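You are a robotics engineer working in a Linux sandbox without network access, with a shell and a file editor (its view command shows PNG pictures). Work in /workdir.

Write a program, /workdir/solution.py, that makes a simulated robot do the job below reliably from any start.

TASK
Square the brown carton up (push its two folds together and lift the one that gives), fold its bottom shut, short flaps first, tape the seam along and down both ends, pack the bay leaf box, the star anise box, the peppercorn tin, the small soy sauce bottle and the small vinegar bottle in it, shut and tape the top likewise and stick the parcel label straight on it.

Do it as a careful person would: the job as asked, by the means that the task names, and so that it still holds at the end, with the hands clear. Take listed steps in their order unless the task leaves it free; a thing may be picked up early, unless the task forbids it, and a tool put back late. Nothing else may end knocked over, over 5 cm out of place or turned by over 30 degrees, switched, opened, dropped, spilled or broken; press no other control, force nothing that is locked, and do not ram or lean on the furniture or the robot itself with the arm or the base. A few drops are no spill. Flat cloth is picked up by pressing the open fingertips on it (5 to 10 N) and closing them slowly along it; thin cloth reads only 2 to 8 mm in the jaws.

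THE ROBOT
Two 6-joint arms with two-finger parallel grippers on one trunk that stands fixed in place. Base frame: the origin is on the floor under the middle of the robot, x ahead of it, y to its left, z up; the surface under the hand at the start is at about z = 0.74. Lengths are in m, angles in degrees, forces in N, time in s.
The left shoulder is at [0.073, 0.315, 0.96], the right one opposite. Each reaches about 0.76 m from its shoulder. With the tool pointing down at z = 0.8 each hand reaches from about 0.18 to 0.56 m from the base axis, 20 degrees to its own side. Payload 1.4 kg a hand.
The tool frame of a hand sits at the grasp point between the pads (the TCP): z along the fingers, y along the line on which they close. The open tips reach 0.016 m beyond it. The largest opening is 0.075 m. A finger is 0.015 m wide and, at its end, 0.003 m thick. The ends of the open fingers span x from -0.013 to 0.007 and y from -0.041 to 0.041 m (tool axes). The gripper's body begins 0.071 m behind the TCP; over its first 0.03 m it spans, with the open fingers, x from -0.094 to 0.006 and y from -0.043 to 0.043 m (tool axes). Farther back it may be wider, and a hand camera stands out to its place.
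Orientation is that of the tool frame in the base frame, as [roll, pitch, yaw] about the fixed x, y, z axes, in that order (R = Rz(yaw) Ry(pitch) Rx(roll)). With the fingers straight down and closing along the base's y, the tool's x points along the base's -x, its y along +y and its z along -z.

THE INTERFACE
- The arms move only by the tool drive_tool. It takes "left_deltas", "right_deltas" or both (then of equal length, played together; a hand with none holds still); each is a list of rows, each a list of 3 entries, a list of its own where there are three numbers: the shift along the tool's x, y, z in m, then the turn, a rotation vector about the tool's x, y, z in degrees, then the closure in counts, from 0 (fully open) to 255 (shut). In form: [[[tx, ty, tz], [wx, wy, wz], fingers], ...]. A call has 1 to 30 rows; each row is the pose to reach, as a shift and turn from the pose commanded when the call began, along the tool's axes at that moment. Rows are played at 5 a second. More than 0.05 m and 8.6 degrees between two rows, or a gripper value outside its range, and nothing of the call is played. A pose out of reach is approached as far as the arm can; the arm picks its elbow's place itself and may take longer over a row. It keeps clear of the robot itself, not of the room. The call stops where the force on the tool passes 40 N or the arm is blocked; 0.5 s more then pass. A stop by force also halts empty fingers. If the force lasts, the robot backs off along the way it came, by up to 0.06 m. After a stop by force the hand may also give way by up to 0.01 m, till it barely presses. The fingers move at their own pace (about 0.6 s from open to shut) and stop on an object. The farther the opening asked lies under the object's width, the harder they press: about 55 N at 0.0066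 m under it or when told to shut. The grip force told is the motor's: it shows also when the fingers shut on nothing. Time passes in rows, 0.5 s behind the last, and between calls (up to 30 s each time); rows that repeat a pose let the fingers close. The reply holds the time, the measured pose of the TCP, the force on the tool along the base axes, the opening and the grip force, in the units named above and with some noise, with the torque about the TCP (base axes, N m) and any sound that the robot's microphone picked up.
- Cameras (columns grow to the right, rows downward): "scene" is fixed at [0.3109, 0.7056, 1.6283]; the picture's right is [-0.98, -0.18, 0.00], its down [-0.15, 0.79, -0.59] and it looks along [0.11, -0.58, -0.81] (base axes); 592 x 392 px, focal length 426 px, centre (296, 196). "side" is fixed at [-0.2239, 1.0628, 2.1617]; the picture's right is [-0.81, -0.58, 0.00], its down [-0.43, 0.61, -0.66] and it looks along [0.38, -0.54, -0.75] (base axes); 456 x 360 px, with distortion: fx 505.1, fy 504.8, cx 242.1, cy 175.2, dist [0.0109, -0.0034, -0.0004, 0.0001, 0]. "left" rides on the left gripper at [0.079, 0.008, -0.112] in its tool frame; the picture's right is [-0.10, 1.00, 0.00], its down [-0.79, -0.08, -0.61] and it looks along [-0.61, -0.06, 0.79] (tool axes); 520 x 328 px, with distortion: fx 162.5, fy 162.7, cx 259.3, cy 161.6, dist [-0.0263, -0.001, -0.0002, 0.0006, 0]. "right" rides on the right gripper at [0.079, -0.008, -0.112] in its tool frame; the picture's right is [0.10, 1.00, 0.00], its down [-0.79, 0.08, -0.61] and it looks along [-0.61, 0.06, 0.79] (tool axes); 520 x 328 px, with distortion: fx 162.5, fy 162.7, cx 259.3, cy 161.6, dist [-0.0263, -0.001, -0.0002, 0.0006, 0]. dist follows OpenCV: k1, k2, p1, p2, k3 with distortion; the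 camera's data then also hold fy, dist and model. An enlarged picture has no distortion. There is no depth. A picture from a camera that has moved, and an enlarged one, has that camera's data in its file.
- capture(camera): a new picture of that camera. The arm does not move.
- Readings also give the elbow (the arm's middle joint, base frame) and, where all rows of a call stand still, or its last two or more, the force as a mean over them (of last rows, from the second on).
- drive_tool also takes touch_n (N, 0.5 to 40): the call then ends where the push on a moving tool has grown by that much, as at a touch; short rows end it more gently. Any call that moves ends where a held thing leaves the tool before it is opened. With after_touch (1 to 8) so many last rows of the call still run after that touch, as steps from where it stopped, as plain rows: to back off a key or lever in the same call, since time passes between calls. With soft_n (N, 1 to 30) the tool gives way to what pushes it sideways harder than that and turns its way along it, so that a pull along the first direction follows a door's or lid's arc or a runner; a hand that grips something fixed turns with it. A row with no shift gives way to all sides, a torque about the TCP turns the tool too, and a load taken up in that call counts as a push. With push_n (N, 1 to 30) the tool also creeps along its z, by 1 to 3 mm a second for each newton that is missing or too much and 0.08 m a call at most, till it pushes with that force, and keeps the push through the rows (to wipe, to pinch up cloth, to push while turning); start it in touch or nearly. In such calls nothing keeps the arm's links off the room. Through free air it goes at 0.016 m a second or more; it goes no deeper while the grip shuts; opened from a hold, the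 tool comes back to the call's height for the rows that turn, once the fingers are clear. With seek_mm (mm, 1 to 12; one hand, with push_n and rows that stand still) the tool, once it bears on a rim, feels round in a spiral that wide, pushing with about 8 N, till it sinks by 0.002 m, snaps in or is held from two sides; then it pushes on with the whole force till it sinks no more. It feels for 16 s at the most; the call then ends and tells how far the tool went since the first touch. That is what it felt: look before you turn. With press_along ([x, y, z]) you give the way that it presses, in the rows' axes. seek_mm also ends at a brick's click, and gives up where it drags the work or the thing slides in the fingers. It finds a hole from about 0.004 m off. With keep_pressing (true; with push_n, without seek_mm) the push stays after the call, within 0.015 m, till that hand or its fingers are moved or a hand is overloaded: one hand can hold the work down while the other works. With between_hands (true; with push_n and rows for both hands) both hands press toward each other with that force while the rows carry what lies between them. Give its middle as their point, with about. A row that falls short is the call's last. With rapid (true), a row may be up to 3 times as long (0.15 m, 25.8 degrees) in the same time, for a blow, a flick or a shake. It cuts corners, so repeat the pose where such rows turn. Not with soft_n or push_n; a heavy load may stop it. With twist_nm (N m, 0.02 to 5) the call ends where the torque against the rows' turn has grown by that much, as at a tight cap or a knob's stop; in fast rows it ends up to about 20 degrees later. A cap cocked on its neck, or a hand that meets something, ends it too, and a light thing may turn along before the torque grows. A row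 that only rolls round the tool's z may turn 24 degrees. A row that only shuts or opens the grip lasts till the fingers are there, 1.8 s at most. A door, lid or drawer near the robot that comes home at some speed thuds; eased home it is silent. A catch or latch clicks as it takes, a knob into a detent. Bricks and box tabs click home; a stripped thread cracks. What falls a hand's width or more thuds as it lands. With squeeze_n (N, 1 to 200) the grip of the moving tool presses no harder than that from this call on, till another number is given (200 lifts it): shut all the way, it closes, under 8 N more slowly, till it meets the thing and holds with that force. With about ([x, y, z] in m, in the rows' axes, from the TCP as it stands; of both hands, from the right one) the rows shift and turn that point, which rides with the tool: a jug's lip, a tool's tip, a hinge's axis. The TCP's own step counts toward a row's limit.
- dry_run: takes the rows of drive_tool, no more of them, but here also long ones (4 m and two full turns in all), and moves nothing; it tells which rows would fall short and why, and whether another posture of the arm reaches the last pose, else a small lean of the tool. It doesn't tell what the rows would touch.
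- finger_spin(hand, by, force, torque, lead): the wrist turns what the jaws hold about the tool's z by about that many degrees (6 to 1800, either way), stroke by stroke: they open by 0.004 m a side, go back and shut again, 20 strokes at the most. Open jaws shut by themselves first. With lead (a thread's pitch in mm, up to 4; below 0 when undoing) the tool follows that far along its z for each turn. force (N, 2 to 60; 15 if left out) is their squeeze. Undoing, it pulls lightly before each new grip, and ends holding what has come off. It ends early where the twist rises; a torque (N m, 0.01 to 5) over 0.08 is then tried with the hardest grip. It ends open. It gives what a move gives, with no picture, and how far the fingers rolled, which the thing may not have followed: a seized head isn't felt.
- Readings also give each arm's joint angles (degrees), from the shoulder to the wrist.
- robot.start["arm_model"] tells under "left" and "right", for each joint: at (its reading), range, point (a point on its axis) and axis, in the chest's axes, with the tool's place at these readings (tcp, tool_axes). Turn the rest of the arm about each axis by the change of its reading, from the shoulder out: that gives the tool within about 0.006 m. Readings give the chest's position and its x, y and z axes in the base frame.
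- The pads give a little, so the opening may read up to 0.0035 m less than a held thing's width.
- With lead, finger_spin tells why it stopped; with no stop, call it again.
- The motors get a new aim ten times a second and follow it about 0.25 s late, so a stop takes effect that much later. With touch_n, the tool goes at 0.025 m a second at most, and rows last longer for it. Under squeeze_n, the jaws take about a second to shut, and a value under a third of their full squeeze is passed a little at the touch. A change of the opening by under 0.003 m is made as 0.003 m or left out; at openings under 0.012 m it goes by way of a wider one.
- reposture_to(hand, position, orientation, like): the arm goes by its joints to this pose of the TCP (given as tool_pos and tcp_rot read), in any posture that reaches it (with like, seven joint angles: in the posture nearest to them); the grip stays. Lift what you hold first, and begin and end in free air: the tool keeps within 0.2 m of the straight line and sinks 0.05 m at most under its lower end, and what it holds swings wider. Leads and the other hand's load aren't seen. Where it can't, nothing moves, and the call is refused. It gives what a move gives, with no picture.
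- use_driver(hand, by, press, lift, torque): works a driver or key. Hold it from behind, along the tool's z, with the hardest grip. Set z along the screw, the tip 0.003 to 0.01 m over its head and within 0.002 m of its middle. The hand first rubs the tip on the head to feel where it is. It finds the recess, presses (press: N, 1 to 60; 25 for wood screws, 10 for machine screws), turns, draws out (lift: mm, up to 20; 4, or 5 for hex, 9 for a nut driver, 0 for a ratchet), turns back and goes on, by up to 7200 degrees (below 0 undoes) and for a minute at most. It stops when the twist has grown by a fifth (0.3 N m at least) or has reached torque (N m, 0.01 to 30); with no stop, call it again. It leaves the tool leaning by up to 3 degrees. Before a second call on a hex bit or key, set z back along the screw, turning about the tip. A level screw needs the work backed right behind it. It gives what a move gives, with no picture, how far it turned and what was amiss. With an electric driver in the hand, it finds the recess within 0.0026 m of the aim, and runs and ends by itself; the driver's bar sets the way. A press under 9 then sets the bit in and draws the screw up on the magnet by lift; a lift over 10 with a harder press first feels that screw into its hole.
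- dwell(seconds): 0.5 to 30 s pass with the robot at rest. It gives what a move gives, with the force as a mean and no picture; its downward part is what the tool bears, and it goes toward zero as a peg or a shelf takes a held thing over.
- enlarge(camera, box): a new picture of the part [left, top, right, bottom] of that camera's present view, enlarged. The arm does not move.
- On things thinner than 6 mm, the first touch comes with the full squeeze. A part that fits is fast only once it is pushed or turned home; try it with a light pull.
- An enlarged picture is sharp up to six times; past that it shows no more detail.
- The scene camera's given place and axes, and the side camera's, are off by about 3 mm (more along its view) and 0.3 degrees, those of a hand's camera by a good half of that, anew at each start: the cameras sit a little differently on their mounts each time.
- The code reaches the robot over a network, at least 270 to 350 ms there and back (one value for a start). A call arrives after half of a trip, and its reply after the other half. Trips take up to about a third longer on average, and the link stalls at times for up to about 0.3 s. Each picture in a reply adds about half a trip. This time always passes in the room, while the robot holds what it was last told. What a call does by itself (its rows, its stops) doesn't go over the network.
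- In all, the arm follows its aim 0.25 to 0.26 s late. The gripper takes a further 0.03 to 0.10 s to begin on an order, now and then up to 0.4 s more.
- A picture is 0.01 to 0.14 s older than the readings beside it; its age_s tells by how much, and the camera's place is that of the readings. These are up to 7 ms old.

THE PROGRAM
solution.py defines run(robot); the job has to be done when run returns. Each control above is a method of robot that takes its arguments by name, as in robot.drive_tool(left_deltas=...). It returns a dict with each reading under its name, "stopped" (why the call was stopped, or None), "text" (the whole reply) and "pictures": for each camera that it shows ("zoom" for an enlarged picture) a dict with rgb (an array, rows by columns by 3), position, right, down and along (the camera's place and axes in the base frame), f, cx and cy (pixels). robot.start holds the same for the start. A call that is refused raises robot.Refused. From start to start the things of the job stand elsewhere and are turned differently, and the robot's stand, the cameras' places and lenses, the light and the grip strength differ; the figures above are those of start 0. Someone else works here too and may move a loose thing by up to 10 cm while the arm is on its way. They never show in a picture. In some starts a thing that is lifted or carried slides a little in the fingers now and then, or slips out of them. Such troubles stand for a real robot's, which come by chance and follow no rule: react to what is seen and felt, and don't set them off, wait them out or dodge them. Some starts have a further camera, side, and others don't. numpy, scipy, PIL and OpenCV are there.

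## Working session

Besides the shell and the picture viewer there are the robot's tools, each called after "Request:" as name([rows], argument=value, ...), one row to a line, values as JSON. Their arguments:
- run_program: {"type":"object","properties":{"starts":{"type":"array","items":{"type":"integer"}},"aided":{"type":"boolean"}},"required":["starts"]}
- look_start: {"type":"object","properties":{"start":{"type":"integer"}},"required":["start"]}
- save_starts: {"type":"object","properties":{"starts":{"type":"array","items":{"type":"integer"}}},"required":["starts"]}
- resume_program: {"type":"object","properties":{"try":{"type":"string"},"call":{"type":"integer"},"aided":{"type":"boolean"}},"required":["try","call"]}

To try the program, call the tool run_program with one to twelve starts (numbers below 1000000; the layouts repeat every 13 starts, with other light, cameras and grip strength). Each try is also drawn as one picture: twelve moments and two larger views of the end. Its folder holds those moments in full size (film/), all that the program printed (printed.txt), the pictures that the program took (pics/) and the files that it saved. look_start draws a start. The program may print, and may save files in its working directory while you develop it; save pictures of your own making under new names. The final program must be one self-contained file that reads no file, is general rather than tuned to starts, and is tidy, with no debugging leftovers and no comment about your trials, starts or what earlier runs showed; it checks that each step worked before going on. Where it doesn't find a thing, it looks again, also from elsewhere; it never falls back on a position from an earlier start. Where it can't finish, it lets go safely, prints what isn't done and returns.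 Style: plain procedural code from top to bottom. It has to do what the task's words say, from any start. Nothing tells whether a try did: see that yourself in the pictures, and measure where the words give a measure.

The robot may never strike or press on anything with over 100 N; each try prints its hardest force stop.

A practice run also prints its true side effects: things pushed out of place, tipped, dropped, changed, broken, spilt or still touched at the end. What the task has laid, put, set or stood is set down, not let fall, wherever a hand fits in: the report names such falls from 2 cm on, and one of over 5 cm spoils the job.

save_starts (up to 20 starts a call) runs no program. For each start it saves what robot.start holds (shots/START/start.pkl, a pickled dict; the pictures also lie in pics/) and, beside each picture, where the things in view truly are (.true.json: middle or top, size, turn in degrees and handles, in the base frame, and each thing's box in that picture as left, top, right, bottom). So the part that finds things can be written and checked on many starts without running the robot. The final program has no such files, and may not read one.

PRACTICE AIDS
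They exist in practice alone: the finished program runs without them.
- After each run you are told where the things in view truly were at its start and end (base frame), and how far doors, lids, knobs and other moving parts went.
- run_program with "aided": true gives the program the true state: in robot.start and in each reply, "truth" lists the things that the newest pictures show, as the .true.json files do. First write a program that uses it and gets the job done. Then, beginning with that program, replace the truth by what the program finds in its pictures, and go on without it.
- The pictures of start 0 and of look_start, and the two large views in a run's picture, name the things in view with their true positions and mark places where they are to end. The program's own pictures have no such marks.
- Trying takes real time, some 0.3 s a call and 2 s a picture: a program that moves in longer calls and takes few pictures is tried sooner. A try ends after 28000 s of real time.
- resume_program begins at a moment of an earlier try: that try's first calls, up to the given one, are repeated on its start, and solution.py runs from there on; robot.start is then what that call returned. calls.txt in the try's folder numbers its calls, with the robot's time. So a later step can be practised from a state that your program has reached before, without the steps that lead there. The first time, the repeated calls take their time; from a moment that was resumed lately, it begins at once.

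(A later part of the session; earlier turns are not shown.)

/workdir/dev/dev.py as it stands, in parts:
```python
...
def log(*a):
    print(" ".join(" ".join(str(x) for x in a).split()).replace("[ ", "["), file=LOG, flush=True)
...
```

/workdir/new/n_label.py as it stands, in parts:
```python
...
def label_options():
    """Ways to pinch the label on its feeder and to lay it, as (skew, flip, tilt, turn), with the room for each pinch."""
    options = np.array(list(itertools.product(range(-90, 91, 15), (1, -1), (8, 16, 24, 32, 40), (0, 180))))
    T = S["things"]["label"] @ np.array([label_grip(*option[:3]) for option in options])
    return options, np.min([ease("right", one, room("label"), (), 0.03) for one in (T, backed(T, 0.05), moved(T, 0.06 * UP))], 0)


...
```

```bash
cd /workdir && cat tmp/nl.py | head -60; ls runs/108_start91/pics | wc -l; head -5 runs/108_start91/calls.txt; sed -n 1,25p dev/dev.py
```

```text
import glob,pickle,json,sys,time,os
for f in sorted(glob.glob('/workdir/new/[a-y]_*.py')): exec(compile(open(f).read(),f,'exec'))
np.set_printoptions(precision=3,suppress=True,linewidth=220)
log=print; D={}
st=pickle.load(open('/workdir/shots/0/start.pkl','rb')); load_arms(st)
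def layout(n):
    D={}
    for f in glob.glob(f'/workdir/shots/{n}/pics/*.true.json'):
        for t in json.load(open(f))['things']: D[t['name']]=t
    if 'brown carton' not in D:
        t=D['brown carton inside']; D['brown carton']=dict(centre=list(np.round(np.array(t['top'])+rot(UP,t['yaw']+90)@[0.044,0,-0.076],3)),yaw=t['yaw'])
    return D
def rawpic(path):
    c=json.load(open(path.replace('.png','.json'))); c={k:(np.array(v) if isinstance(v,list) else v) for k,v in c.items()}
    c['rgb']=cv2.imread(path)[...,::-1].copy(); return c
LAY=pickle.load(open('/workdir/tmp/L.pkl','rb'))
def lay_things(n):
    D=LAY[n]; t=D['brown carton']; C=placed(*t['centre'][:2],TABLE,t['yaw']+90); TH={'carton':C}
    g=D.get('red tape gun'); TH['gun']=placed(*g['centre'][:2],GUN_LYING,g['yaw']) if g else C@placed(0,-0.345,0.029,0)
    l=D['parcel label']; TH['label']=placed(*l['centre'][:2],0.815,l['yaw'])
    TH['board']=pickle.load(open('/workdir/tmp/boards.pkl','rb'))[n]
    for k,gd in GOODS.items():
        if k in D: TH[k]=placed(*D[k]['centre'][:2],0.744+gd['size'][2]/2,D[k]['yaw'])
    return TH
def lay_blocks(TH,but=()):
    bl=[block(pose(),[0.2,-1,0.6],[1.2,1,TABLE]),block(TH['label'],[-0.06,-0.03,-0.075],[0.06,0.087,0.0]),block(TH['label'],[-0.038,-0.057,-0.002],[0.038,0,0.0]),block(TH['board'],[-0.16,-0.21,-0.05],[0.16,0.21,0.003])]
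    bl[-1]=block(TH['board'],[-0.212,0,-0.1],[0.212,0.305,0.003])
    if 'gun' not in but: bl+=gun_blocks(TH['gun'])
    return bl+[block(TH[k],-g['size']/2,g['size']/2) for k,g in GOODS.items() if k in TH and k not in but]
def mm(v): return np.round(np.asarray(v)*1000).astype(int)
def resume(run,n):
    state,arm,read,d=pickle.load(open(glob.glob(f'/workdir/runs/{run}*/ck{n}.pkl')[0],'rb')); S.update(state); ARM.update(arm); READ.update(read)
def why(hand,T,blocks,balls=(),opening=0.0,load=None):
    q,r,links=postures(ARM[hand],T[None]); own=hand_balls(opening)
    if load is not None: own=np.vstack([own,load])
    P=np.vstack([apply(T,own[:,:3]),links[0]]); R=np.r_[own[:,3],LINK_RADII]; out=[]
    for i,b in enumerate(list(blocks)+TRUNK):
        g=gaps(P,[b])-R; out.append((g.min(),f'block{i}',g.argmin()))
    for i,b in enumerate(balls):
        g=np.linalg.norm(P-b[:3],axis=1)-R-b[3]; out.append((g.min(),f'ball{i}',g.argmin()))
    return f"q={q[0].round()} room={r[0]:.0f} "+' '.join(f"{n}:{g*1000:.0f}@{('link%d'%(k-len(own))) if k>=len(own) else mm(own[k,:3])}" for g,n,k in sorted(out)[:3])
def offpics(run, ns):
    """pictures of a run rebuilt from pics/ (call resume first); hands without a picture in the set count as absent"""
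    d=glob.glob(f'/workdir/runs/{run}*')[0]; raws=[]; reads={}
    for n in ns:
        for f in glob.glob(f'{d}/pics/{n:03d}_*.png'):
            c=rawpic(f); cam=f.split('_')[-1][:-4]
            if cam=='zoom': cam=min(S['whole'],key=lambda k:np.linalg.norm(S['whole'][k]['given'][:3,3]-c['position']))
            if cam in HANDS:
                s=SIDE[cam]; M=pose([0.079,0.008*s,-0.112],Rot.from_matrix(np.column_stack([[-0.10*s,1,0],[-0.79,-0.08*s,-0.61],[-0.61,-0.06*s,0.79]])).as_matrix())
                reads[cam]=pose(c['position'],Rot.from_matrix(np.column_stack([c['right'],c['down'],c['along']])).as_matrix())@inv(M)
            raws.append((cam,c,n))
    balls=[np.zeros((0,4))]
    for hand,R in reads.items():
        T=truly(hand,R); q,_,links=postures(ARM[hand],T[None]); points=forward(ARM[hand],q[0])[1]
        balls+=[carried(T,hand_balls(0.06)),np.column_stack([links[0],LINK_RADII]),beads(points[0],points[1],0.06),beads(points[1],points[2],0.045)]
    return [dict(develop(cam,c,reads.get(cam),np.vstack(balls)),n=n) for cam,c,n in raws]
def search_seen(*a): pass
def true_miss(*a): return ''
def parts(picture, probes, T):
396
1 3.1 s drive_tool
2 6.8 s drive_tool
3 11.8 s drive_tool
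4 12.1 s capture
5 12.7 s capture
# ---------------------------------------------------------------- development only
import resource, pickle, copy, os, sys, time, traceback
np.set_printoptions(precision=3, suppress=True, linewidth=220)
LOG = open("log.txt", "w"); SHOTS = []; D = dict(truth={}, fresh={}, shift=np.zeros(3), n=0, kept=[])
def mm(v): return np.round(np.asarray(v) * 1000).astype(int) if np.ndim(v) else round(v * 1000)
def log(*a):
    print(" ".join(" ".join(str(x) for x in a).split()).replace("[ ", "["), file=LOG, flush=True)
def said(): return " ".join(l for l in S["reply"]["text"].split("\n") if not l.startswith(("left", "right", "chest", "time")))
def after_call(paths):
    s = re.sub(r"stops so far: \d+(, the hardest at \d+ N)? ?", "", said())
    if s and s not in ("heard: rip",) and "roll_to" not in [f.name for f in traceback.extract_stack()]: log("   said", S["reply"]["time_s"], s[:200])
    if "out of reach" in S["reply"]["text"]:
        log("   REACH", [l[:420] for l in S["reply"]["text"].split("\n") if "reach" in l], [(inverse(READ[h], S["sent"][h]).round(), inverse(READ[h], read_pose(h)).round()) for h in paths])
    D["rips"] = D.get("rips", 0) + s.count("rip")
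def note(reply):
    D["fresh"] = {t["name"]: t for t in reply.get("truth") or []}; D["truth"].update(D["fresh"]); D["recent"] = {**D.get("recent", {}), **D["fresh"]}
def after_look(reply, picture): note(reply)
def aided(): return bool(D["truth"])
TRUE_NAMES = {"gun": "red tape gun", "label": "parcel label", "carton": "brown carton"}
def true_miss(name, T):
    t = D["truth"].get(TRUE_NAMES.get(name, name))
    if not t: return ""
    e = T[:2, 3] - t["centre"][:2]
    if name == "carton" and not S["upper"]: D["shift"] = np.r_[e, 0]
    return f"miss {mm(e)} {wrap(yaw_of(T) - t['yaw'] - 90 * (name == 'carton')):.0f}"
```

```bash
cd /workdir && cat > tmp/t17.py <<'E'
import glob,sys,cv2,numpy as np,json
# find the pics that match the kept 'taped' right tiles
run,m,tile=sys.argv[1],sys.argv[2],int(sys.argv[3])
im=cv2.imread(f'/workdir/runs/{run}/{m}.jpg'); r,c=divmod(tile,3); t=im[r*344:(r+1)*344,c*520:(c+1)*520].astype(float)
best=min(glob.glob(f'/workdir/runs/{run}/pics/*_right.png'),key=lambda f:np.abs(cv2.resize(cv2.imread(f),(520,344)).astype(float)-t).mean())
print(best)
E
python3 tmp/t17.py 108_start91 m1 1; python3 tmp/t17.py 108_start92 m1 1; grep -h "^tape \[" runs/10[78]_*/log.txt | awk '{print $13,$14,$15,$16}' | tr '\n' '|'
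```

```text
/workdir/runs/108_start91/pics/413_right.png
/workdir/runs/108_start92/pics/346_right.png
18 17 19 18|18 17 16 16|17 17 17 18|19 18 18 16|16 18 16 18|18 18 17 18|6 6 6 7|17 17 15 16|-99 12 12 13|15 15 16 16|16 15 16 18|18 17 15 15|17 17 19 18|16 14 15 15|18 17 16 17|19 18 19 20|17 16 17 18|18 18 17 16|18 18 18 18|18 18 17 17|15 16 16 16|16 15 17 17|17 15 14 15|14 14 13 14|18 16 17 16|18 16 17 16|17 17 16 16|15 14 15 16|18 16 15 14|6 5 3 4|6 5 3 4|6 5 3 4|11 10 10 10|13 13 13 15|5 5 4 3|5 5 4 3|5 5 4 3|9 8 9 10|17 18 18 17|10 9 8 8|-99 -99 -99 -99|-99 -99 -99 -99|-99 -99 -99 -99|16 16 16 17|17 16 16 16|0 7 11 11|0 7 11 11|0 7 11 11|-99 15 15 16|-99 15 15 16|-99 15 15 16|14 14 14 14|10 11 10 10|13 13 12 15|17 16 16 17|-99 -99 -99 -99|-99 -99 -99 -99|-99 -99 -99 -99|21 18 19 18|
```

```bash
cd /workdir && cat > tmp/t18.py <<'E'
import sys,cv2,numpy as np
ims=[]
for f in sys.argv[1:]:
    im=cv2.imread(f).astype(np.float32); 
    im=np.clip(im*2.6,0,255).astype(np.uint8); ims.append(cv2.resize(im[:230,130:400],None,fx=2.6,fy=2.6,interpolation=cv2.INTER_CUBIC))
cv2.imwrite('/workdir/tmp/mont.jpg',np.hstack(ims),[1,88])
E
python3 tmp/t18.py runs/108_start91/pics/413_right.png runs/108_start92/pics/346_right.png; grep -n "def lookout" -A22 new/*.py | cut -c1-220; grep -n "def in_sight" -A8 new/*.py | cut -c1-220
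```

```text
new/g_room.py:114:def lookout(hand, place, facing=UP):
new/g_room.py-115-    """A free pose from which a hand's camera sees a place well, from the side that the place faces."""
new/g_room.py-116-    T = forward(ARM[hand], np.random.default_rng(0).uniform([-55, -25, 50, -10, 30, -100], [55, 60, 140, 75, 150, 100], (6000, 6)))[0]
new/g_room.py-117-    to = place - T[:, :3, 3] - T[:, :3, :3] @ LENS
new/g_room.py-118-    view = np.minimum((unit(to) * (T[:, :3, :3] @ [-0.2, 0, 0.98])).sum(1), 0.85) + np.minimum(-unit(to) @ facing, 0.65) - 2 * np.abs(np.linalg.norm(to, axis=1) - 0.27)
new/g_room.py-119-    few = np.argsort(-view)[:600]
new/g_room.py-120-    score = ease(hand, T[few], room(), other_arm(hand), width(hand), S["load"][hand], 0.06, 0.0)
new/g_room.py-121-    return T[few][(2 * np.minimum(score, 0.7) + view[few]).argmax()]
new/g_room.py-122-
new/g_room.py-123-
new/g_room.py-124-def look_out(hands, place):
new/g_room.py-125-    """Sends some hands to where they see a place well; returns where they came from."""
new/g_room.py-126-    stations = {hand: told(hand) for hand in reversed(list(hands))}
new/g_room.py-127-    for hand in hands:
new/g_room.py-128-        travel(hand, lookout(hand, place), room())
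new/g_room.py-129-    return stations
new/g_room.py-130-
new/g_room.py-131-
new/g_room.py-132-def has_stayed(name, T, stations):
new/g_room.py-133-    """Notes a thing's new pose and tells whether it is about the old one; if so, hands that went to look return to their stations."""
new/g_room.py-134-    S["things"][name], stayed = T, close(S["things"][name], T, 0.02, 11)
new/g_room.py-135-    for hand in stations if stayed else ():
new/g_room.py-136-        travel(hand, stations[hand], room())
new/d_see.py:95:def in_sight(picture, points):
new/d_see.py-96-    uv, distance = project(picture, points)
new/d_see.py-97-    return sample(picture["sight"], uv, cv2.INTER_NEAREST) > distance + 0.01
new/d_see.py-98-
new/d_see.py-99-
new/d_see.py-100-# ---------------------------------------------------------------- measuring the arms
new/d_see.py-101-
new/d_see.py-102-SURVEY = [(14, 20, 89, 62, 118, 101), (-23, 34, 94, 73, 54, 70), (-21, 22, 112, 14, 24, 41), (-23, 49, 73, 75, 22, 6),
new/d_see.py-103-          (42, -28, 91, 67, 107, -12), (33, 5, 131, 11, 145, -26), (38, 8, 135, 15, 153, -77), (28, 13, 101, 56, 86, -89)]
```

View /workdir/tmp/mont.jpg

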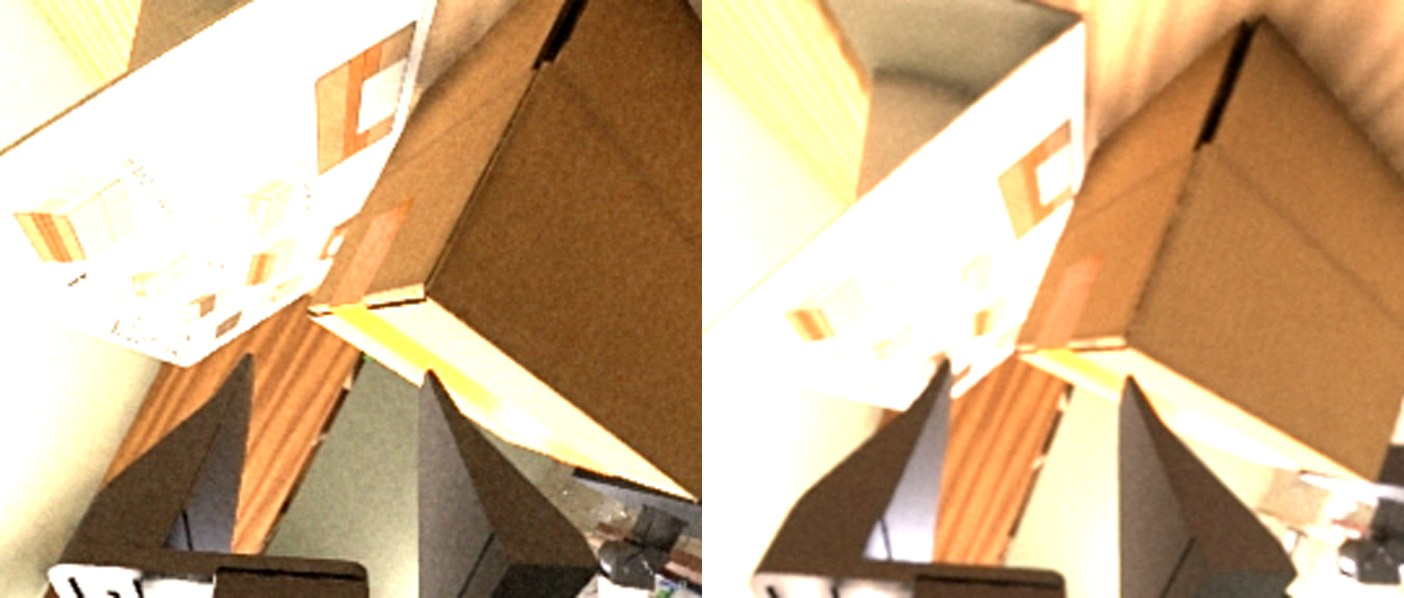

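```bash
cd /workdir && cat new/c_move.py
```

```text
# ---------------------------------------------------------------- moving

WIDE = 0.075
MOST_LAG = (0.1, 18.0)  # a tool that stays farther behind its command counts as blocked


def begin(robot):
    load_arms(robot.start)
    S.update(robot=robot, reply=robot.start, things={}, opening=dict.fromkeys(HANDS, WIDE), trim=dict.fromkeys(HANDS, NONE))
    S.update(held=dict.fromkeys(HANDS), load=dict.fromkeys(HANDS), adrift={}, other_ways=[])
    S.update(sent={hand: read_pose(hand) for hand in HANDS}, told={hand: read_pose(hand) for hand in HANDS})


def read_pose(hand):
    reply = S["reply"]
    return pose(reply[hand + "_tool_pos"], Rot.from_euler("xyz", reply[hand + "_tcp_rot"], degrees=True).as_matrix())


def truly(hand, T):
    return forward(ARM[hand], inverse(READ[hand], T))[0]


def as_read(hand, T):
    """The pose to ask for so that the tool, with the weight it bears, truly comes to T; kept within the joints' ends."""
    arm, held = READ[hand], S["held"][hand]
    if held and held["name"] == "gun":
        T = pushing(hand, T, GUN_WEIGHT * UP, np.cross(T[:3, :3] @ apply(inv(held["grip"]), GUN_MIDDLE), GUN_WEIGHT * UP))
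    q = inverse(ARM[hand], T)
    return forward(arm, np.clip(q, np.maximum(arm["low"] + 1.5, [-999, -999, 19, -999, -999, -999]), arm["high"] - 1.5))[0]


def here(hand):
    return truly(hand, read_pose(hand))


def told(hand):
    return S["told"][hand]


def tip_of(hand):
    return apply(here(hand), TIP)


def width(hand):
    return S["reply"][hand + "_grip_width"]


def tip_at(place, R, point=TIP):
    return pose(place - R @ point, R)


def hold(hand, name, grip, balls):
    """Notes that a hand has taken a thing from its place; the grip and the balls that fill the thing are in its own frame."""
    S["held"][hand], S["load"][hand] = dict(name=name, grip=grip, place=S["things"].pop(name), width=width(hand)), carried(inv(grip), balls)


def empty(hand):
    S["held"][hand] = S["load"][hand] = None


def start_afresh(hands):
    for hand in hands:
        S["sent"][hand], S["told"][hand], S["adrift"][hand] = read_pose(hand), here(hand), 0


def anchor(hand):
    """After a stop or a row that fell short the robot's command is not quite the one noted here; a move by the joints makes them one."""
    T = S["sent"][hand]
    S["adrift"].pop(hand, None)
    with contextlib.suppress(S["robot"].Refused):
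        S["reply"] = S["robot"].reposture_to(hand=hand, position=T[:3, 3].tolist(), orientation=Rot.from_matrix(T[:3, :3]).as_euler("xyz", degrees=True).tolist(),
                                             like=list(S["reply"][hand + "_joint angles"]))


def note_shortfalls(paths):
    """Adds up by how much the hands' commands have stayed behind the ends of these paths; returns the hands for which that is too much."""
    for hand, rows, by in re.findall(r"(left|right) hand out of reach.*?: row ([\d, ]+).*short by ([\d.]+) m", S["reply"]["text"]):
        rows = [int(row) for row in re.findall(r"\d+", rows)]
        S["adrift"].setdefault(hand, 0)
        if hand in paths and rows[-1] >= len(paths[hand]):
            S["adrift"][hand] += float(by) + apart(paths[hand][min(rows[0], len(paths[hand])) - 1], paths[hand][-1])[0]
    return [hand for hand in paths if S["adrift"].get(hand, 0) > 0.02]


def play(paths, **options):
    """Plays lists of tool poses, one list for each hand that moves; a stop on the way is trouble."""
    fine = {hand: [S["sent"][hand]] for hand in paths}
    for i in range(max(len(path) for path in paths.values())):
        legs = {hand: (fine[hand][-1], as_read(hand, path[min(i, len(path) - 1)])) for hand, path in paths.items()}
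        n = max(len(line(A, B, 0.045, 8.0)) for A, B in legs.values())
        for hand, (A, B) in legs.items():
            fine[hand] += [blend(A, B, (k + 1) / n) for k in range(n)]
    for first in range(1, len(fine[hand]), 30):
        rows = {}
        for hand, path in fine.items():
            closure = round(255 * (1 - S["opening"][hand] / WIDE))
            deltas = [inv(path[first - 1]) @ T for T in path[first:first + 30]]
            rows[hand + "_deltas"] = [[D[:3, 3].tolist(), rotvec(D[:3, :3]).tolist(), closure] for D in deltas]
            S["sent"][hand] = path[first:first + 30][-1]
        S["reply"] = S["robot"].drive_tool(**rows, **options)
        after_call(paths)  #dbg
        if S["reply"]["stopped"]:
            start_afresh(HANDS)
            raise Trouble(f"the arm {S['reply']['stopped']}")
        short = note_shortfalls({hand: path[first:first + 30] for hand, path in fine.items()})
        if short:
            S["told"].update({hand: truly(hand, S["sent"][hand]) for hand in paths})
            start_afresh(short)
            raise FellShort("a pose was out of reach")
    S["told"].update({hand: path[-1] for hand, path in paths.items()})


def route(hand, goals, step=0.03, turn=7.0):
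    return [T for A, B in zip([told(hand)] + list(goals), goals) for T in line(A, B, step, turn)]


def go(hand, *goals, step=0.03, turn=7.0):
    play({hand: route(hand, goals, step, turn)})


def together(goals, step=0.025, turn=7.0):
    play({hand: route(hand, way, step, turn) for hand, way in goals.items()})


def settle(hand, T, tries=2):
    """Makes up for the joints' friction until the tool rests at T."""
    for _ in range(tries):
        now, C = here(hand), told(hand)
        if np.linalg.norm(apply(T, TIP) - apply(now, TIP)) < 0.002:
            break
        go(hand, moved(C, apply(T, TIP) - apply(now, TIP)))


def jaws(hand, opening, **options):
    S["opening"][hand] = opening
    play({hand: [told(hand)] * 2}, **options)


def wait(seconds):
    S["reply"] = S["robot"].dwell(seconds=seconds)


def other_arm(hand):
    """Balls round the other arm and what it holds."""
    other = OTHER[hand]
    balls = outline(other, here(other))
    return balls if S["load"][other] is None else np.vstack([balls, carried(here(other), S["load"][other])])


def way_out(hand, T, blocks):
    """Of some straight ways that lead a hand from T out of the work, the one with the most room."""
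    ways = [line(T, moved(backed(T, back), up * UP + aside), 0.012) for back, up in ((0.07, 0), (0.05, 0.05), (0, 0.09))
            for aside in (NONE, 0.03 * X, -0.03 * X, 0.03 * Y, -0.03 * Y)]
    scores = [ease(hand, np.array(way), blocks, other_arm(hand), width(hand), S["load"][hand], 0.04, 0.0) for way in ways]
    return ways[np.argmax([score.mean() + score.min() for score in scores])]


def way_to(hand, T, blocks, opening=None):
    """A clear path for a hand; where the work is too near for one curve, it begins or ends with a straight stretch."""
    opening = S["opening"][hand] if opening is None else opening
    if hand in S["adrift"]:
        anchor(hand)
    ways = []
    for leave, arrive in ((0, 0), (1, 0), (0, 1), (1, 1)):
        head = [told(hand)] + (way_out(hand, told(hand), blocks)[1::2] if leave else [])
        tail = (way_out(hand, T, blocks)[1::2][::-1] if arrive else []) + [T]
        path, room = passage(hand, head[-1], tail[0], blocks, other_arm(hand), max(opening, width(hand)), S["load"][hand])
        for way in (head[1:], tail[:-1]):
            room = min([room, *ease(hand, np.array(way), blocks, other_arm(hand), width(hand), S["load"][hand], 0.04, 0.0)]) if way else room
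        ways.append((room, head[1:] + path + tail[1:]))
        if room > 0.25:
            break
    room, path = max(ways, key=lambda way: way[0])
    if room < 0.2: log("  travel", hand, "room", round(room, 2), len(ways))  #dbg
    S["opening"][hand], S["trim"][hand] = opening, NONE
    return path


def travel(hand, T, blocks, opening=None):
    """Takes a hand to T along a clear path; where the robot cuts that short, it plans anew from there."""
    for tries_left in (2, 1, 0):
        try:
            play({hand: way_to(hand, T, blocks, opening)})
            break
        except FellShort:
            log("  fell short", hand, mm(apart(here(hand), T)[0]))  #dbg
            if not tries_left:
                raise
    if hand in S["adrift"] or not close(here(hand), T, 0.012, 2.2):
        anchor(hand)
        log("  anchored", hand, np.round(apart(here(hand), T), 3))  #dbg


def pushing(hand, T, force=NONE, moment=NONE):
    """The pose to ask for so that the soft joints hold the tool at T while it gives this force and moment."""
    q = inverse(ARM[hand], T)
    _, points, axes = forward(ARM[hand], q)
    torque = np.cross(axes, T[:3, 3] - points) @ force + axes @ moment
    return forward(ARM[hand], q + np.degrees(torque / STIFFNESS))[0]


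def effort(T, force=NONE, moment=NONE, free=NONE, point=TIP):
    """What a hand is to do: be at T and push; along free, the work decides where its point comes to rest."""
    return T, force, moment, free, point


def servo(efforts, step=0.008):
    """One step of pushing, for one hand or both; learns from where they come to rest and returns by how much they miss."""
    goals, misses = {}, {}
    for hand, (T, force, moment, _, _) in efforts.items():
        goal = moved(pushing(hand, T, force, moment), S["trim"][hand])
        near = blend(T, here(hand), min(1, 0.015 / (apart(T, here(hand))[0] + 1e-6)))
        goals[hand] = [blend(near, goal, 1 / max(1, *np.divide(apart(near, goal), MOST_LAG)))]
    together(goals, step, 5.0)
    for hand, (T, _, _, free, point) in efforts.items():
        misses[hand] = miss = apply(here(hand), point) - apply(T, point)
        S["trim"][hand] = np.clip(S["trim"][hand] - 0.7 * (miss - free * (miss @ free)), -0.035, 0.035)
    return misses


def rest_pose(hand):
    return pose([0.27, SIDE[hand] * 0.33, 1.0], leaning(0, 22))


def rest(*hands):
    for hand in hands:
        if apart(told(hand), rest_pose(hand))[0] > 0.01:
            travel(hand, rest_pose(hand), room())
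```

```bash
cd /workdir && diff new_bak107/k_tape.py new/k_tape.py | cut -c1-200; ls runs | grep -o "^10[0-9]" | sort | uniq -c
```

```text
42c42
<     needs += [(hand, pose(PIVOT + 0.035 * SIDE[hand] * X) @ nips(hand)[0][::2], WIDE, None) for hand in HANDS]
---
>     needs += [(hand, pose((PIVOT if height == ON_FLAPS else WAIST) + 0.035 * SIDE[hand] * X) @ nips(hand)[0][::2], WIDE, None) for hand in HANDS]
63c63,64
<     for above, force, S["opening"]["left"] in ((0.055, 0, WIDE), (0.04, 2, WIDE), (0.03, 7, 0.065), (0.02, 10, 0.05), (0.01, 12, 0.04), (0, 15, 0.034), (0, 15, 0.034)):
---
>     shutting = [(0.04, 2, WIDE), (0.03, 7, 0.065), (0.02, 10, 0.05), (0.01, 12, 0.04)] if S["upper"] != SHUT else [(0.012, 0, 0.034), (0, 6, 0.034)]
>     for above, force, S["opening"]["left"] in [(0.055, 0, WIDE), *shutting, (0, 15, 0.034), (0, 15, 0.034)]:
118c119
<     """Rolls the tape along the seam, while the left hand moves from the flaps to beside the seam; returns the roller's height."""
---
>     """Rolls the tape along the seam, while the left hand moves from the flaps to beside the seam; returns the roller's height and that hand's pose."""
126,129c127,131
<     press_down(B @ steadying(B)[0], 16)
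<     for y in np.arange(0.085, END, 0.008):
<         roll_to(y, top, 40, -UP, 3.5)
<     return top
---
>     steady = B @ steadying(B)[0]
>     press_down(steady, 16)
>     for y, force in ((0.085, 6), (0.093, 6), (0.101, 5.5), (0.109, 3.5)):
>         roll_to(y, top, 40, -UP, force)
>     return top, steady
132c134
< def tape_down(top):
---
> def tape_down(top, steady):
138a141
>     servo({"left": effort(steady, 3.5 * S["things"]["carton"][:3, 1] - 16 * UP, free=UP)})
140c143
<         wall = max(roll_to(wall, z, 40, -Y, 5.5)[0], RIM - 0.025)
---
>         wall = max(roll_to(wall, z, 40, -Y, 6.5)[0], RIM - 0.025)
148a152,168
> def look_at_tape():
>     """Looks at the shut carton's right end and, for as long as some of the tape does not show, from elsewhere; tells whether none is missing."""
>     pictures = []
>     for hand, place, facing in (("right", [0, -END, 0.03], -Y), ("left", [0, 0.04, TOP], unit(Y + UP)), ("right", [0, -0.04, TOP], UP)):
>         B = S["things"]["carton"]
>         travel(hand, lookout(hand, apply(B, place), B[:3, :3] @ facing), room())
>         if not pictures:
>             find_carton()
>         pictures += glance(S["things"]["carton"][:3, 3])
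>         for picture in pictures[-3:]: keep("taped", picture["rgb"])  #dbg
>         rest(hand)
>         shows = tape_shows(pictures)
>         if shows.min() > 0:
>             break
>     return S["upper"] == SHUT and shows.min() >= 0
> 
> 
153c173
<     tape_down(tape_along(tape_up()))
---
>     tape_down(*tape_along(tape_up()))
155,160c175
<     B = S["things"]["carton"]
<     travel("right", lookout("right", apply(B, [0, -END, 0.03]), -B[:3, 1]), room())
<     find_carton()
<     pictures = glance(S["things"]["carton"][:3, 3])
<     for picture in pictures: keep("taped", picture["rgb"])  #dbg
<     if S["upper"] != SHUT or bare_spots(pictures) > 1:
---
>     if not look_at_tape():
      1 100
      1 101
      8 102
     10 103
     10 104
      4 105
      4 106
     10 107
     10 108
```

```bash
cd /workdir && cat > tmp/t19.py <<'E'
import re,glob,sys
for f in sorted(glob.glob('/workdir/runs/*_start*/log.txt')):
    n=int(f.split('/')[-2].split('_')[0])
    if n<int(sys.argv[1]) or n>int(sys.argv[2]): continue
    rows=[]; step=0
    for l in open(f):
        if l.startswith('CHECK'): step=int(l.split()[1])+1
        m=re.match(r'roll \[(-?\d+) (-?\d+)\] (\d+) ([\d.]+) at \[(-?\d+) (-?\d+) (-?\d+)\](.*)',l)
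        if m: rows.append(m)
        if l.startswith('tape [') and len(rows)>14 and step==5:
            v=[int(x) for x in re.findall(r'-?\d+',l)]
            s=''.join(('S' if 'snap' in r[8] else 'r' if 'rip' in r[8] else '.') for r in rows[-11:])
            print(f.split('/')[-2].replace('start',''),s,'y',[int(r[6]) for r in rows[-11:-4]],'x',[int(r[5]) for r in rows[-11:-7]],v[-4:])
            rows=[]
E
python3 tmp/t19.py 103 108
```

```text
103_54 .rr.r...S.. y [129, 123, 122, 123, 123, 123, 123] x [1, -3, 0, 1] [27, 24, 23, 22]
103_55 .r.rr..S... y [128, 126, 126, 127, 126, 127, 127] x [-2, -2, 0, 1] [23, 22, 22, 22]
103_56 .rr..r..S.. y [122, 107, 106, 106, 106, 107, 107] x [-4, -8, 5, 4] [20, 19, 18, 18]
103_57 .rr..r..S.. y [120, 104, 102, 102, 103, 103, 103] x [-5, -7, 7, 4] [23, 21, 21, 19]
103_58 S.r.r...S.. y [127, 122, 120, 120, 121, 121, 121] x [0, -4, -1, 1] [20, 20, 19, 19]
103_60 .r.rr...S.. y [121, 113, 112, 112, 113, 112, 112] x [-2, -5, 3, 3] [26, 26, 25, 26]
103_62 .rr..r..S.. y [119, 109, 108, 108, 109, 109, 109] x [-5, -4, 4, 3] [21, 20, 19, 20]
103_63 .r.rr....S. y [128, 126, 125, 126, 126, 126, 126] x [-1, -2, 1, 1] [22, 21, 20, 19]
103_64 .rr.r...S.. y [125, 117, 116, 117, 117, 117, 117] x [-1, -3, 2, 3] [26, 26, 26, 26]
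104_65 r.r.r...S.. y [121, 107, 105, 105, 105, 105, 105] x [-5, -9, 5, 6] [25, 25, 24, 23]
104_66 .r.rr...S.. y [123, 116, 114, 113, 114, 114, 114] x [-2, -5, 2, 3] [27, 27, 25, 27]
104_67 .r.rr...S.. y [123, 115, 113, 113, 113, 113, 114] x [-3, -6, 1, 4] [23, 21, 22, 21]
104_68 .r.rr...S.. y [126, 124, 123, 123, 123, 123, 123] x [-2, -2, 1, 2] [24, 23, 23, 22]
104_69 .rr.r...S.. y [125, 117, 117, 116, 116, 117, 117] x [-2, -5, 2, 2] [22, 22, 20, 20]
104_70 r.r.r..S... y [123, 109, 98, 97, 98, 98, 98] x [-2, -8, 0, 3] [24, 21, 21, 20]
104_71 .rr.r...S.. y [125, 113, 112, 112, 112, 112, 112] x [-2, -7, 4, 3] [22, 19, 19, 20]
104_72 .rr.r...S.. y [121, 113, 112, 112, 113, 113, 113] x [-5, -5, 3, 3] [29, 26, 25, 23]
104_73 .rr.r...S.. y [116, 111, 109, 109, 110, 110, 110] x [-6, -2, 4, 3] [22, 22, 20, 22]
104_74 r.r.r...S.. y [129, 124, 124, 123, 124, 124, 124] x [1, -2, -1, 0] [26, 26, 27, 27]
107_75 .rr.r...S.. y [124, 120, 109, 109, 109, 109, 109] x [-3, -3, -5, 5] [22, 20, 20, 20]
107_76 .rr.r...S.. y [124, 122, 111, 110, 110, 110, 111] x [-1, -1, -5, 3] [24, 22, 21, 21]
107_77 r.r.....S.. y [124, 118, 111, 111, 111, 111, 111] x [-1, -2, -3, 3] [24, 23, 22, 12]
107_81 rrr.r..S... y [124, 102, 82, 82, 82, 82, 83] x [10, -4, -2, -2] [29, 27, 28, 27]
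107_82 r.r.r...S.. y [123, 112, 111, 112, 112, 112, 112] x [-4, -8, 3, 4] [21, 19, 19, 20]
107_86 .rr.r...S.. y [119, 112, 111, 111, 111, 112, 112] x [-7, -3, 2, 2] [24, 22, 23, 21]
107_88 .r......S.. y [124, 112, 102, 101, 101, 101, 101] x [-3, -7, -1, 6] [23, 8, -3, -3]
107_88 .rr.r...S.. y [114, 104, 104, 104, 103, 104, 104] x [-8, 0, 6, 4] [25, 25, 24, 23]
107_89 .r......S.. y [128, 125, 125, 125, 126, 126, 126] x [0, -1, 0, 0] [25, 15, -2, -2]
107_89 .rr.r...S.. y [115, 110, 109, 109, 109, 109, 109] x [-6, 1, 3, 2] [27, 25, 25, 25]
107_90 .r.rr...S.. y [125, 120, 120, 121, 121, 121, 121] x [-4, -3, 3, 3] [21, 20, 19, 19]
107_99 .rr.r...S.. y [121, 113, 112, 112, 107, 107, 106] x [-2, -5, 2, 3] [25, 26, 27, 27]
108_100 .rr.....S.. y [125, 121, 104, 102, 102, 101, 101] x [0, -2, -9, 5] [28, 27, 27, 23]
108_101 .rr.....S.. y [126, 112, 95, 94, 94, 94, 94] x [-1, -9, -7, 5] [25, 25, 23, 10]
108_112 .rr.r...S.. y [120, 100, 78, 79, 80, 80, 80] x [-6, -10, -7, -3] [27, 27, 25, 25]
108_91 .rr....S... y [123, 102, 70, 70, 72, 72, 73] x [-2, -10, -13, -10] [27, 25, 23, 17]
108_91 .rr.r..S... y [112, 105, 104, 104, 104, 102, 102] x [-6, 1, 5, 3] [24, 24, 22, 22]
108_92 .r.rr..S... y [126, 111, 88, 86, 87, 87, 87] x [-1, -9, -11, 0] [25, 27, 26, 26]
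108_92 .rr.r..S... y [112, 106, 104, 104, 104, 104, 104] x [-8, -1, 4, 4] [26, 27, 26, 26]
108_93 .r.rr..S... y [123, 107, 91, 90, 91, 91, 91] x [-2, -8, -5, 0] [24, 20, 21, 20]
108_94 .r.rr...S.. y [122, 118, 117, 117, 116, 116, 116] x [-4, -2, 1, 3] [25, 25, 24, 24]
108_96 .rr.r..S... y [117, 93, 76, 77, 78, 78, 78] x [-5, -13, -7, -1] [23, 21, 21, 20]
108_96 r.r.r...S.. y [128, 126, 126, 125, 126, 126, 126] x [-2, -3, -1, 0] [-99, -99, -99, -99]
108_97 .r.rr..S... y [122, 105, 85, 86, 86, 86, 86] x [-3, -11, -7, 1] [22, 21, 21, 21]
108_98 r.r.r..S... y [120, 101, 84, 84, 84, 84, 85] x [-5, -10, -3, -1] [28, 27, 28, 28]
```

```bash
cd /workdir && for f in runs/10[3-8]_*/log.txt; do echo $(echo $f | cut -d/ -f2 | sed s/start//) $(grep "^label on" $f | sed 's/label on//; s/miss.*//' | tr '\n' '|'); done | grep '|' | cut -c1-200
```

```text
103_57 [-15 -11] 28.0 0.31 | [6 11] -27.2 0.49 | [6 -12] 26.4 0.92 | [2 11] -35.7 0.46 | [0 -8] 38.7 0.93 | [0 4] 2.0 0.89 |
103_58 [-3 -48] -27.2 0.17 | [-5 -2] 7.7 0.91 | [1 0] -0.3 0.95 | [51 32] 16.5 0.23 | [30 -42] -68.0 0.05 |
103_60 [-8 17] 17.8 0.35 | [7 21] -0.6 0.66 | [-4 -19] 0.2 0.94 | [-7 -7] 3.2 0.94 | [-1 1] -0.3 0.93 | [-3 0] 0.9 0.86 |
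103_62 [-46 -60] 15.3 0.23 | [-9 7] -3.0 0.85 | [-1 -1] -0.3 0.85 | [-8 -2] -2.5 0.91 |
103_63 [30 -54] 10.1 0.06 | [-6 16] 3.4 0.64 | [1 -2] 2.6 0.64 | [-3 -5] -3.0 0.93 |
103_64 [-8 -42] 0.0 0.14 | [2 13] -8.6 0.76 | [11 -3] -7.3 0.72 | [-5 -1] 11.1 0.84 | [-6 6] 7.6 0.77 | [-1 9] -2.0 0.84 |
104_65 [-14 -65] 39.3 0.18 | [33 21] 6.9 0.67 | [0 1] 5.1 0.94 |
104_66 [36 -53] 45.4 0.31 | [33 22] 2.2 0.7 | [6 -2] 1.3 0.81 |
104_67 [18 -22] 12.0 0.37 | [13 7] 1.0 0.76 | [3 6] -2.0 0.94 |
104_68 [9 -51] 35.2 0.16 | [4 13] -1.3 0.85 | [5 7] -1.5 0.9 | [-1 7] -3.9 0.9 |
104_70 [14 -51] 37.2 0.2 | [1 -1] 12.3 0.64 | [-1 -3] 6.3 0.93 |
104_71 [-44 -50] -18.7 0.07 | [-3 6] 25.9 0.47 | [-4 -1] 5.0 0.94 |
104_72 [-13 -51] -35.7 0.18 | [-5 5] 4.3 0.8 | [-5 6] 3.1 0.85 | [-3 6] 0.5 0.94 |
104_74 [-9 -52] -35.8 0.2 | [5 11] 11.7 0.7 | [3 8] 4.2 0.92 |
107_75 [10 -50] 39.4 0.18 | [-3 5] 4.6 0.78 | [-9 6] -0.2 0.93 |
107_76 [-10 -51] -62.6 0.4 | [6 17] 36.5 0.57 | [-3 6] -1.1 0.93 |
107_77 [-14 -51] 36.0 0.1 | [2 4] 4.3 0.76 | [-6 0] 2.2 0.88 |
107_82 [-76 -45] -88.2 0.38 | [-1 -1] -2.7 0.82 | [-3 6] -2.3 0.89 |
107_86 [-11 -51] -36.7 0.2 | [1 3] -1.1 0.87 | [-3 0] -3.2 0.93 |
107_88 [-12 -51] -35.7 0.2 | [-6 3] 0.8 0.82 | [-2 4] 1.3 0.95 |
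107_89 [6 -52] 33.4 0.14 | [1 6] -0.1 0.72 | [-7 6] 1.3 0.92 |
107_90 [13 -51] 36.8 0.19 | [1 1] 0.0 0.77 | [-4 0] 1.0 0.87 |
107_99 [-23 -38] 1.3 0.06 | [8 -6] 1.4 0.84 | [4 -4] 0.1 0.95 |
108_100 [-21 -26] 50.3 0.05 | [2 1] 2.5 0.78 | [-3 -2] 0.8 0.89 |
108_101 [10 -50] 34.9 0.2 | [1 5] 4.5 0.7 | [0 4] -1.5 0.92 |
108_112 [50 6] 56.7 0.49 |
108_91 [-56 31] 17.4 0.32 | [9 11] -3.0 0.75 | [2 4] -5.6 0.93 |
108_92 [0 -44] -26.9 0.23 | [20 1] -6.2 0.84 | [-3 -5] -0.9 0.8 | [-8 -6] 1.5 0.92 |
108_93 [-12 -52] -36.9 0.2 | [5 2] -4.1 0.87 | [-2 2] -3.6 0.8 |
108_94 [13 -43] 6.8 0.41 | [-1 11] -2.8 0.68 | [-1 12] -4.0 0.81 |
108_96 [-1 -49] 32.8 0.29 | [1 -3] 0.2 0.71 | [2 -3] -1.5 0.91 |
108_97 [19 -40] 6.3 0.06 | [-5 3] 8.5 0.73 | [-7 3] 2.4 0.9 |
108_98 [61 -30] 36.2 0.06 | [-3 1] 8.5 0.68 | [-3 -1] 1.4 0.95 |
```

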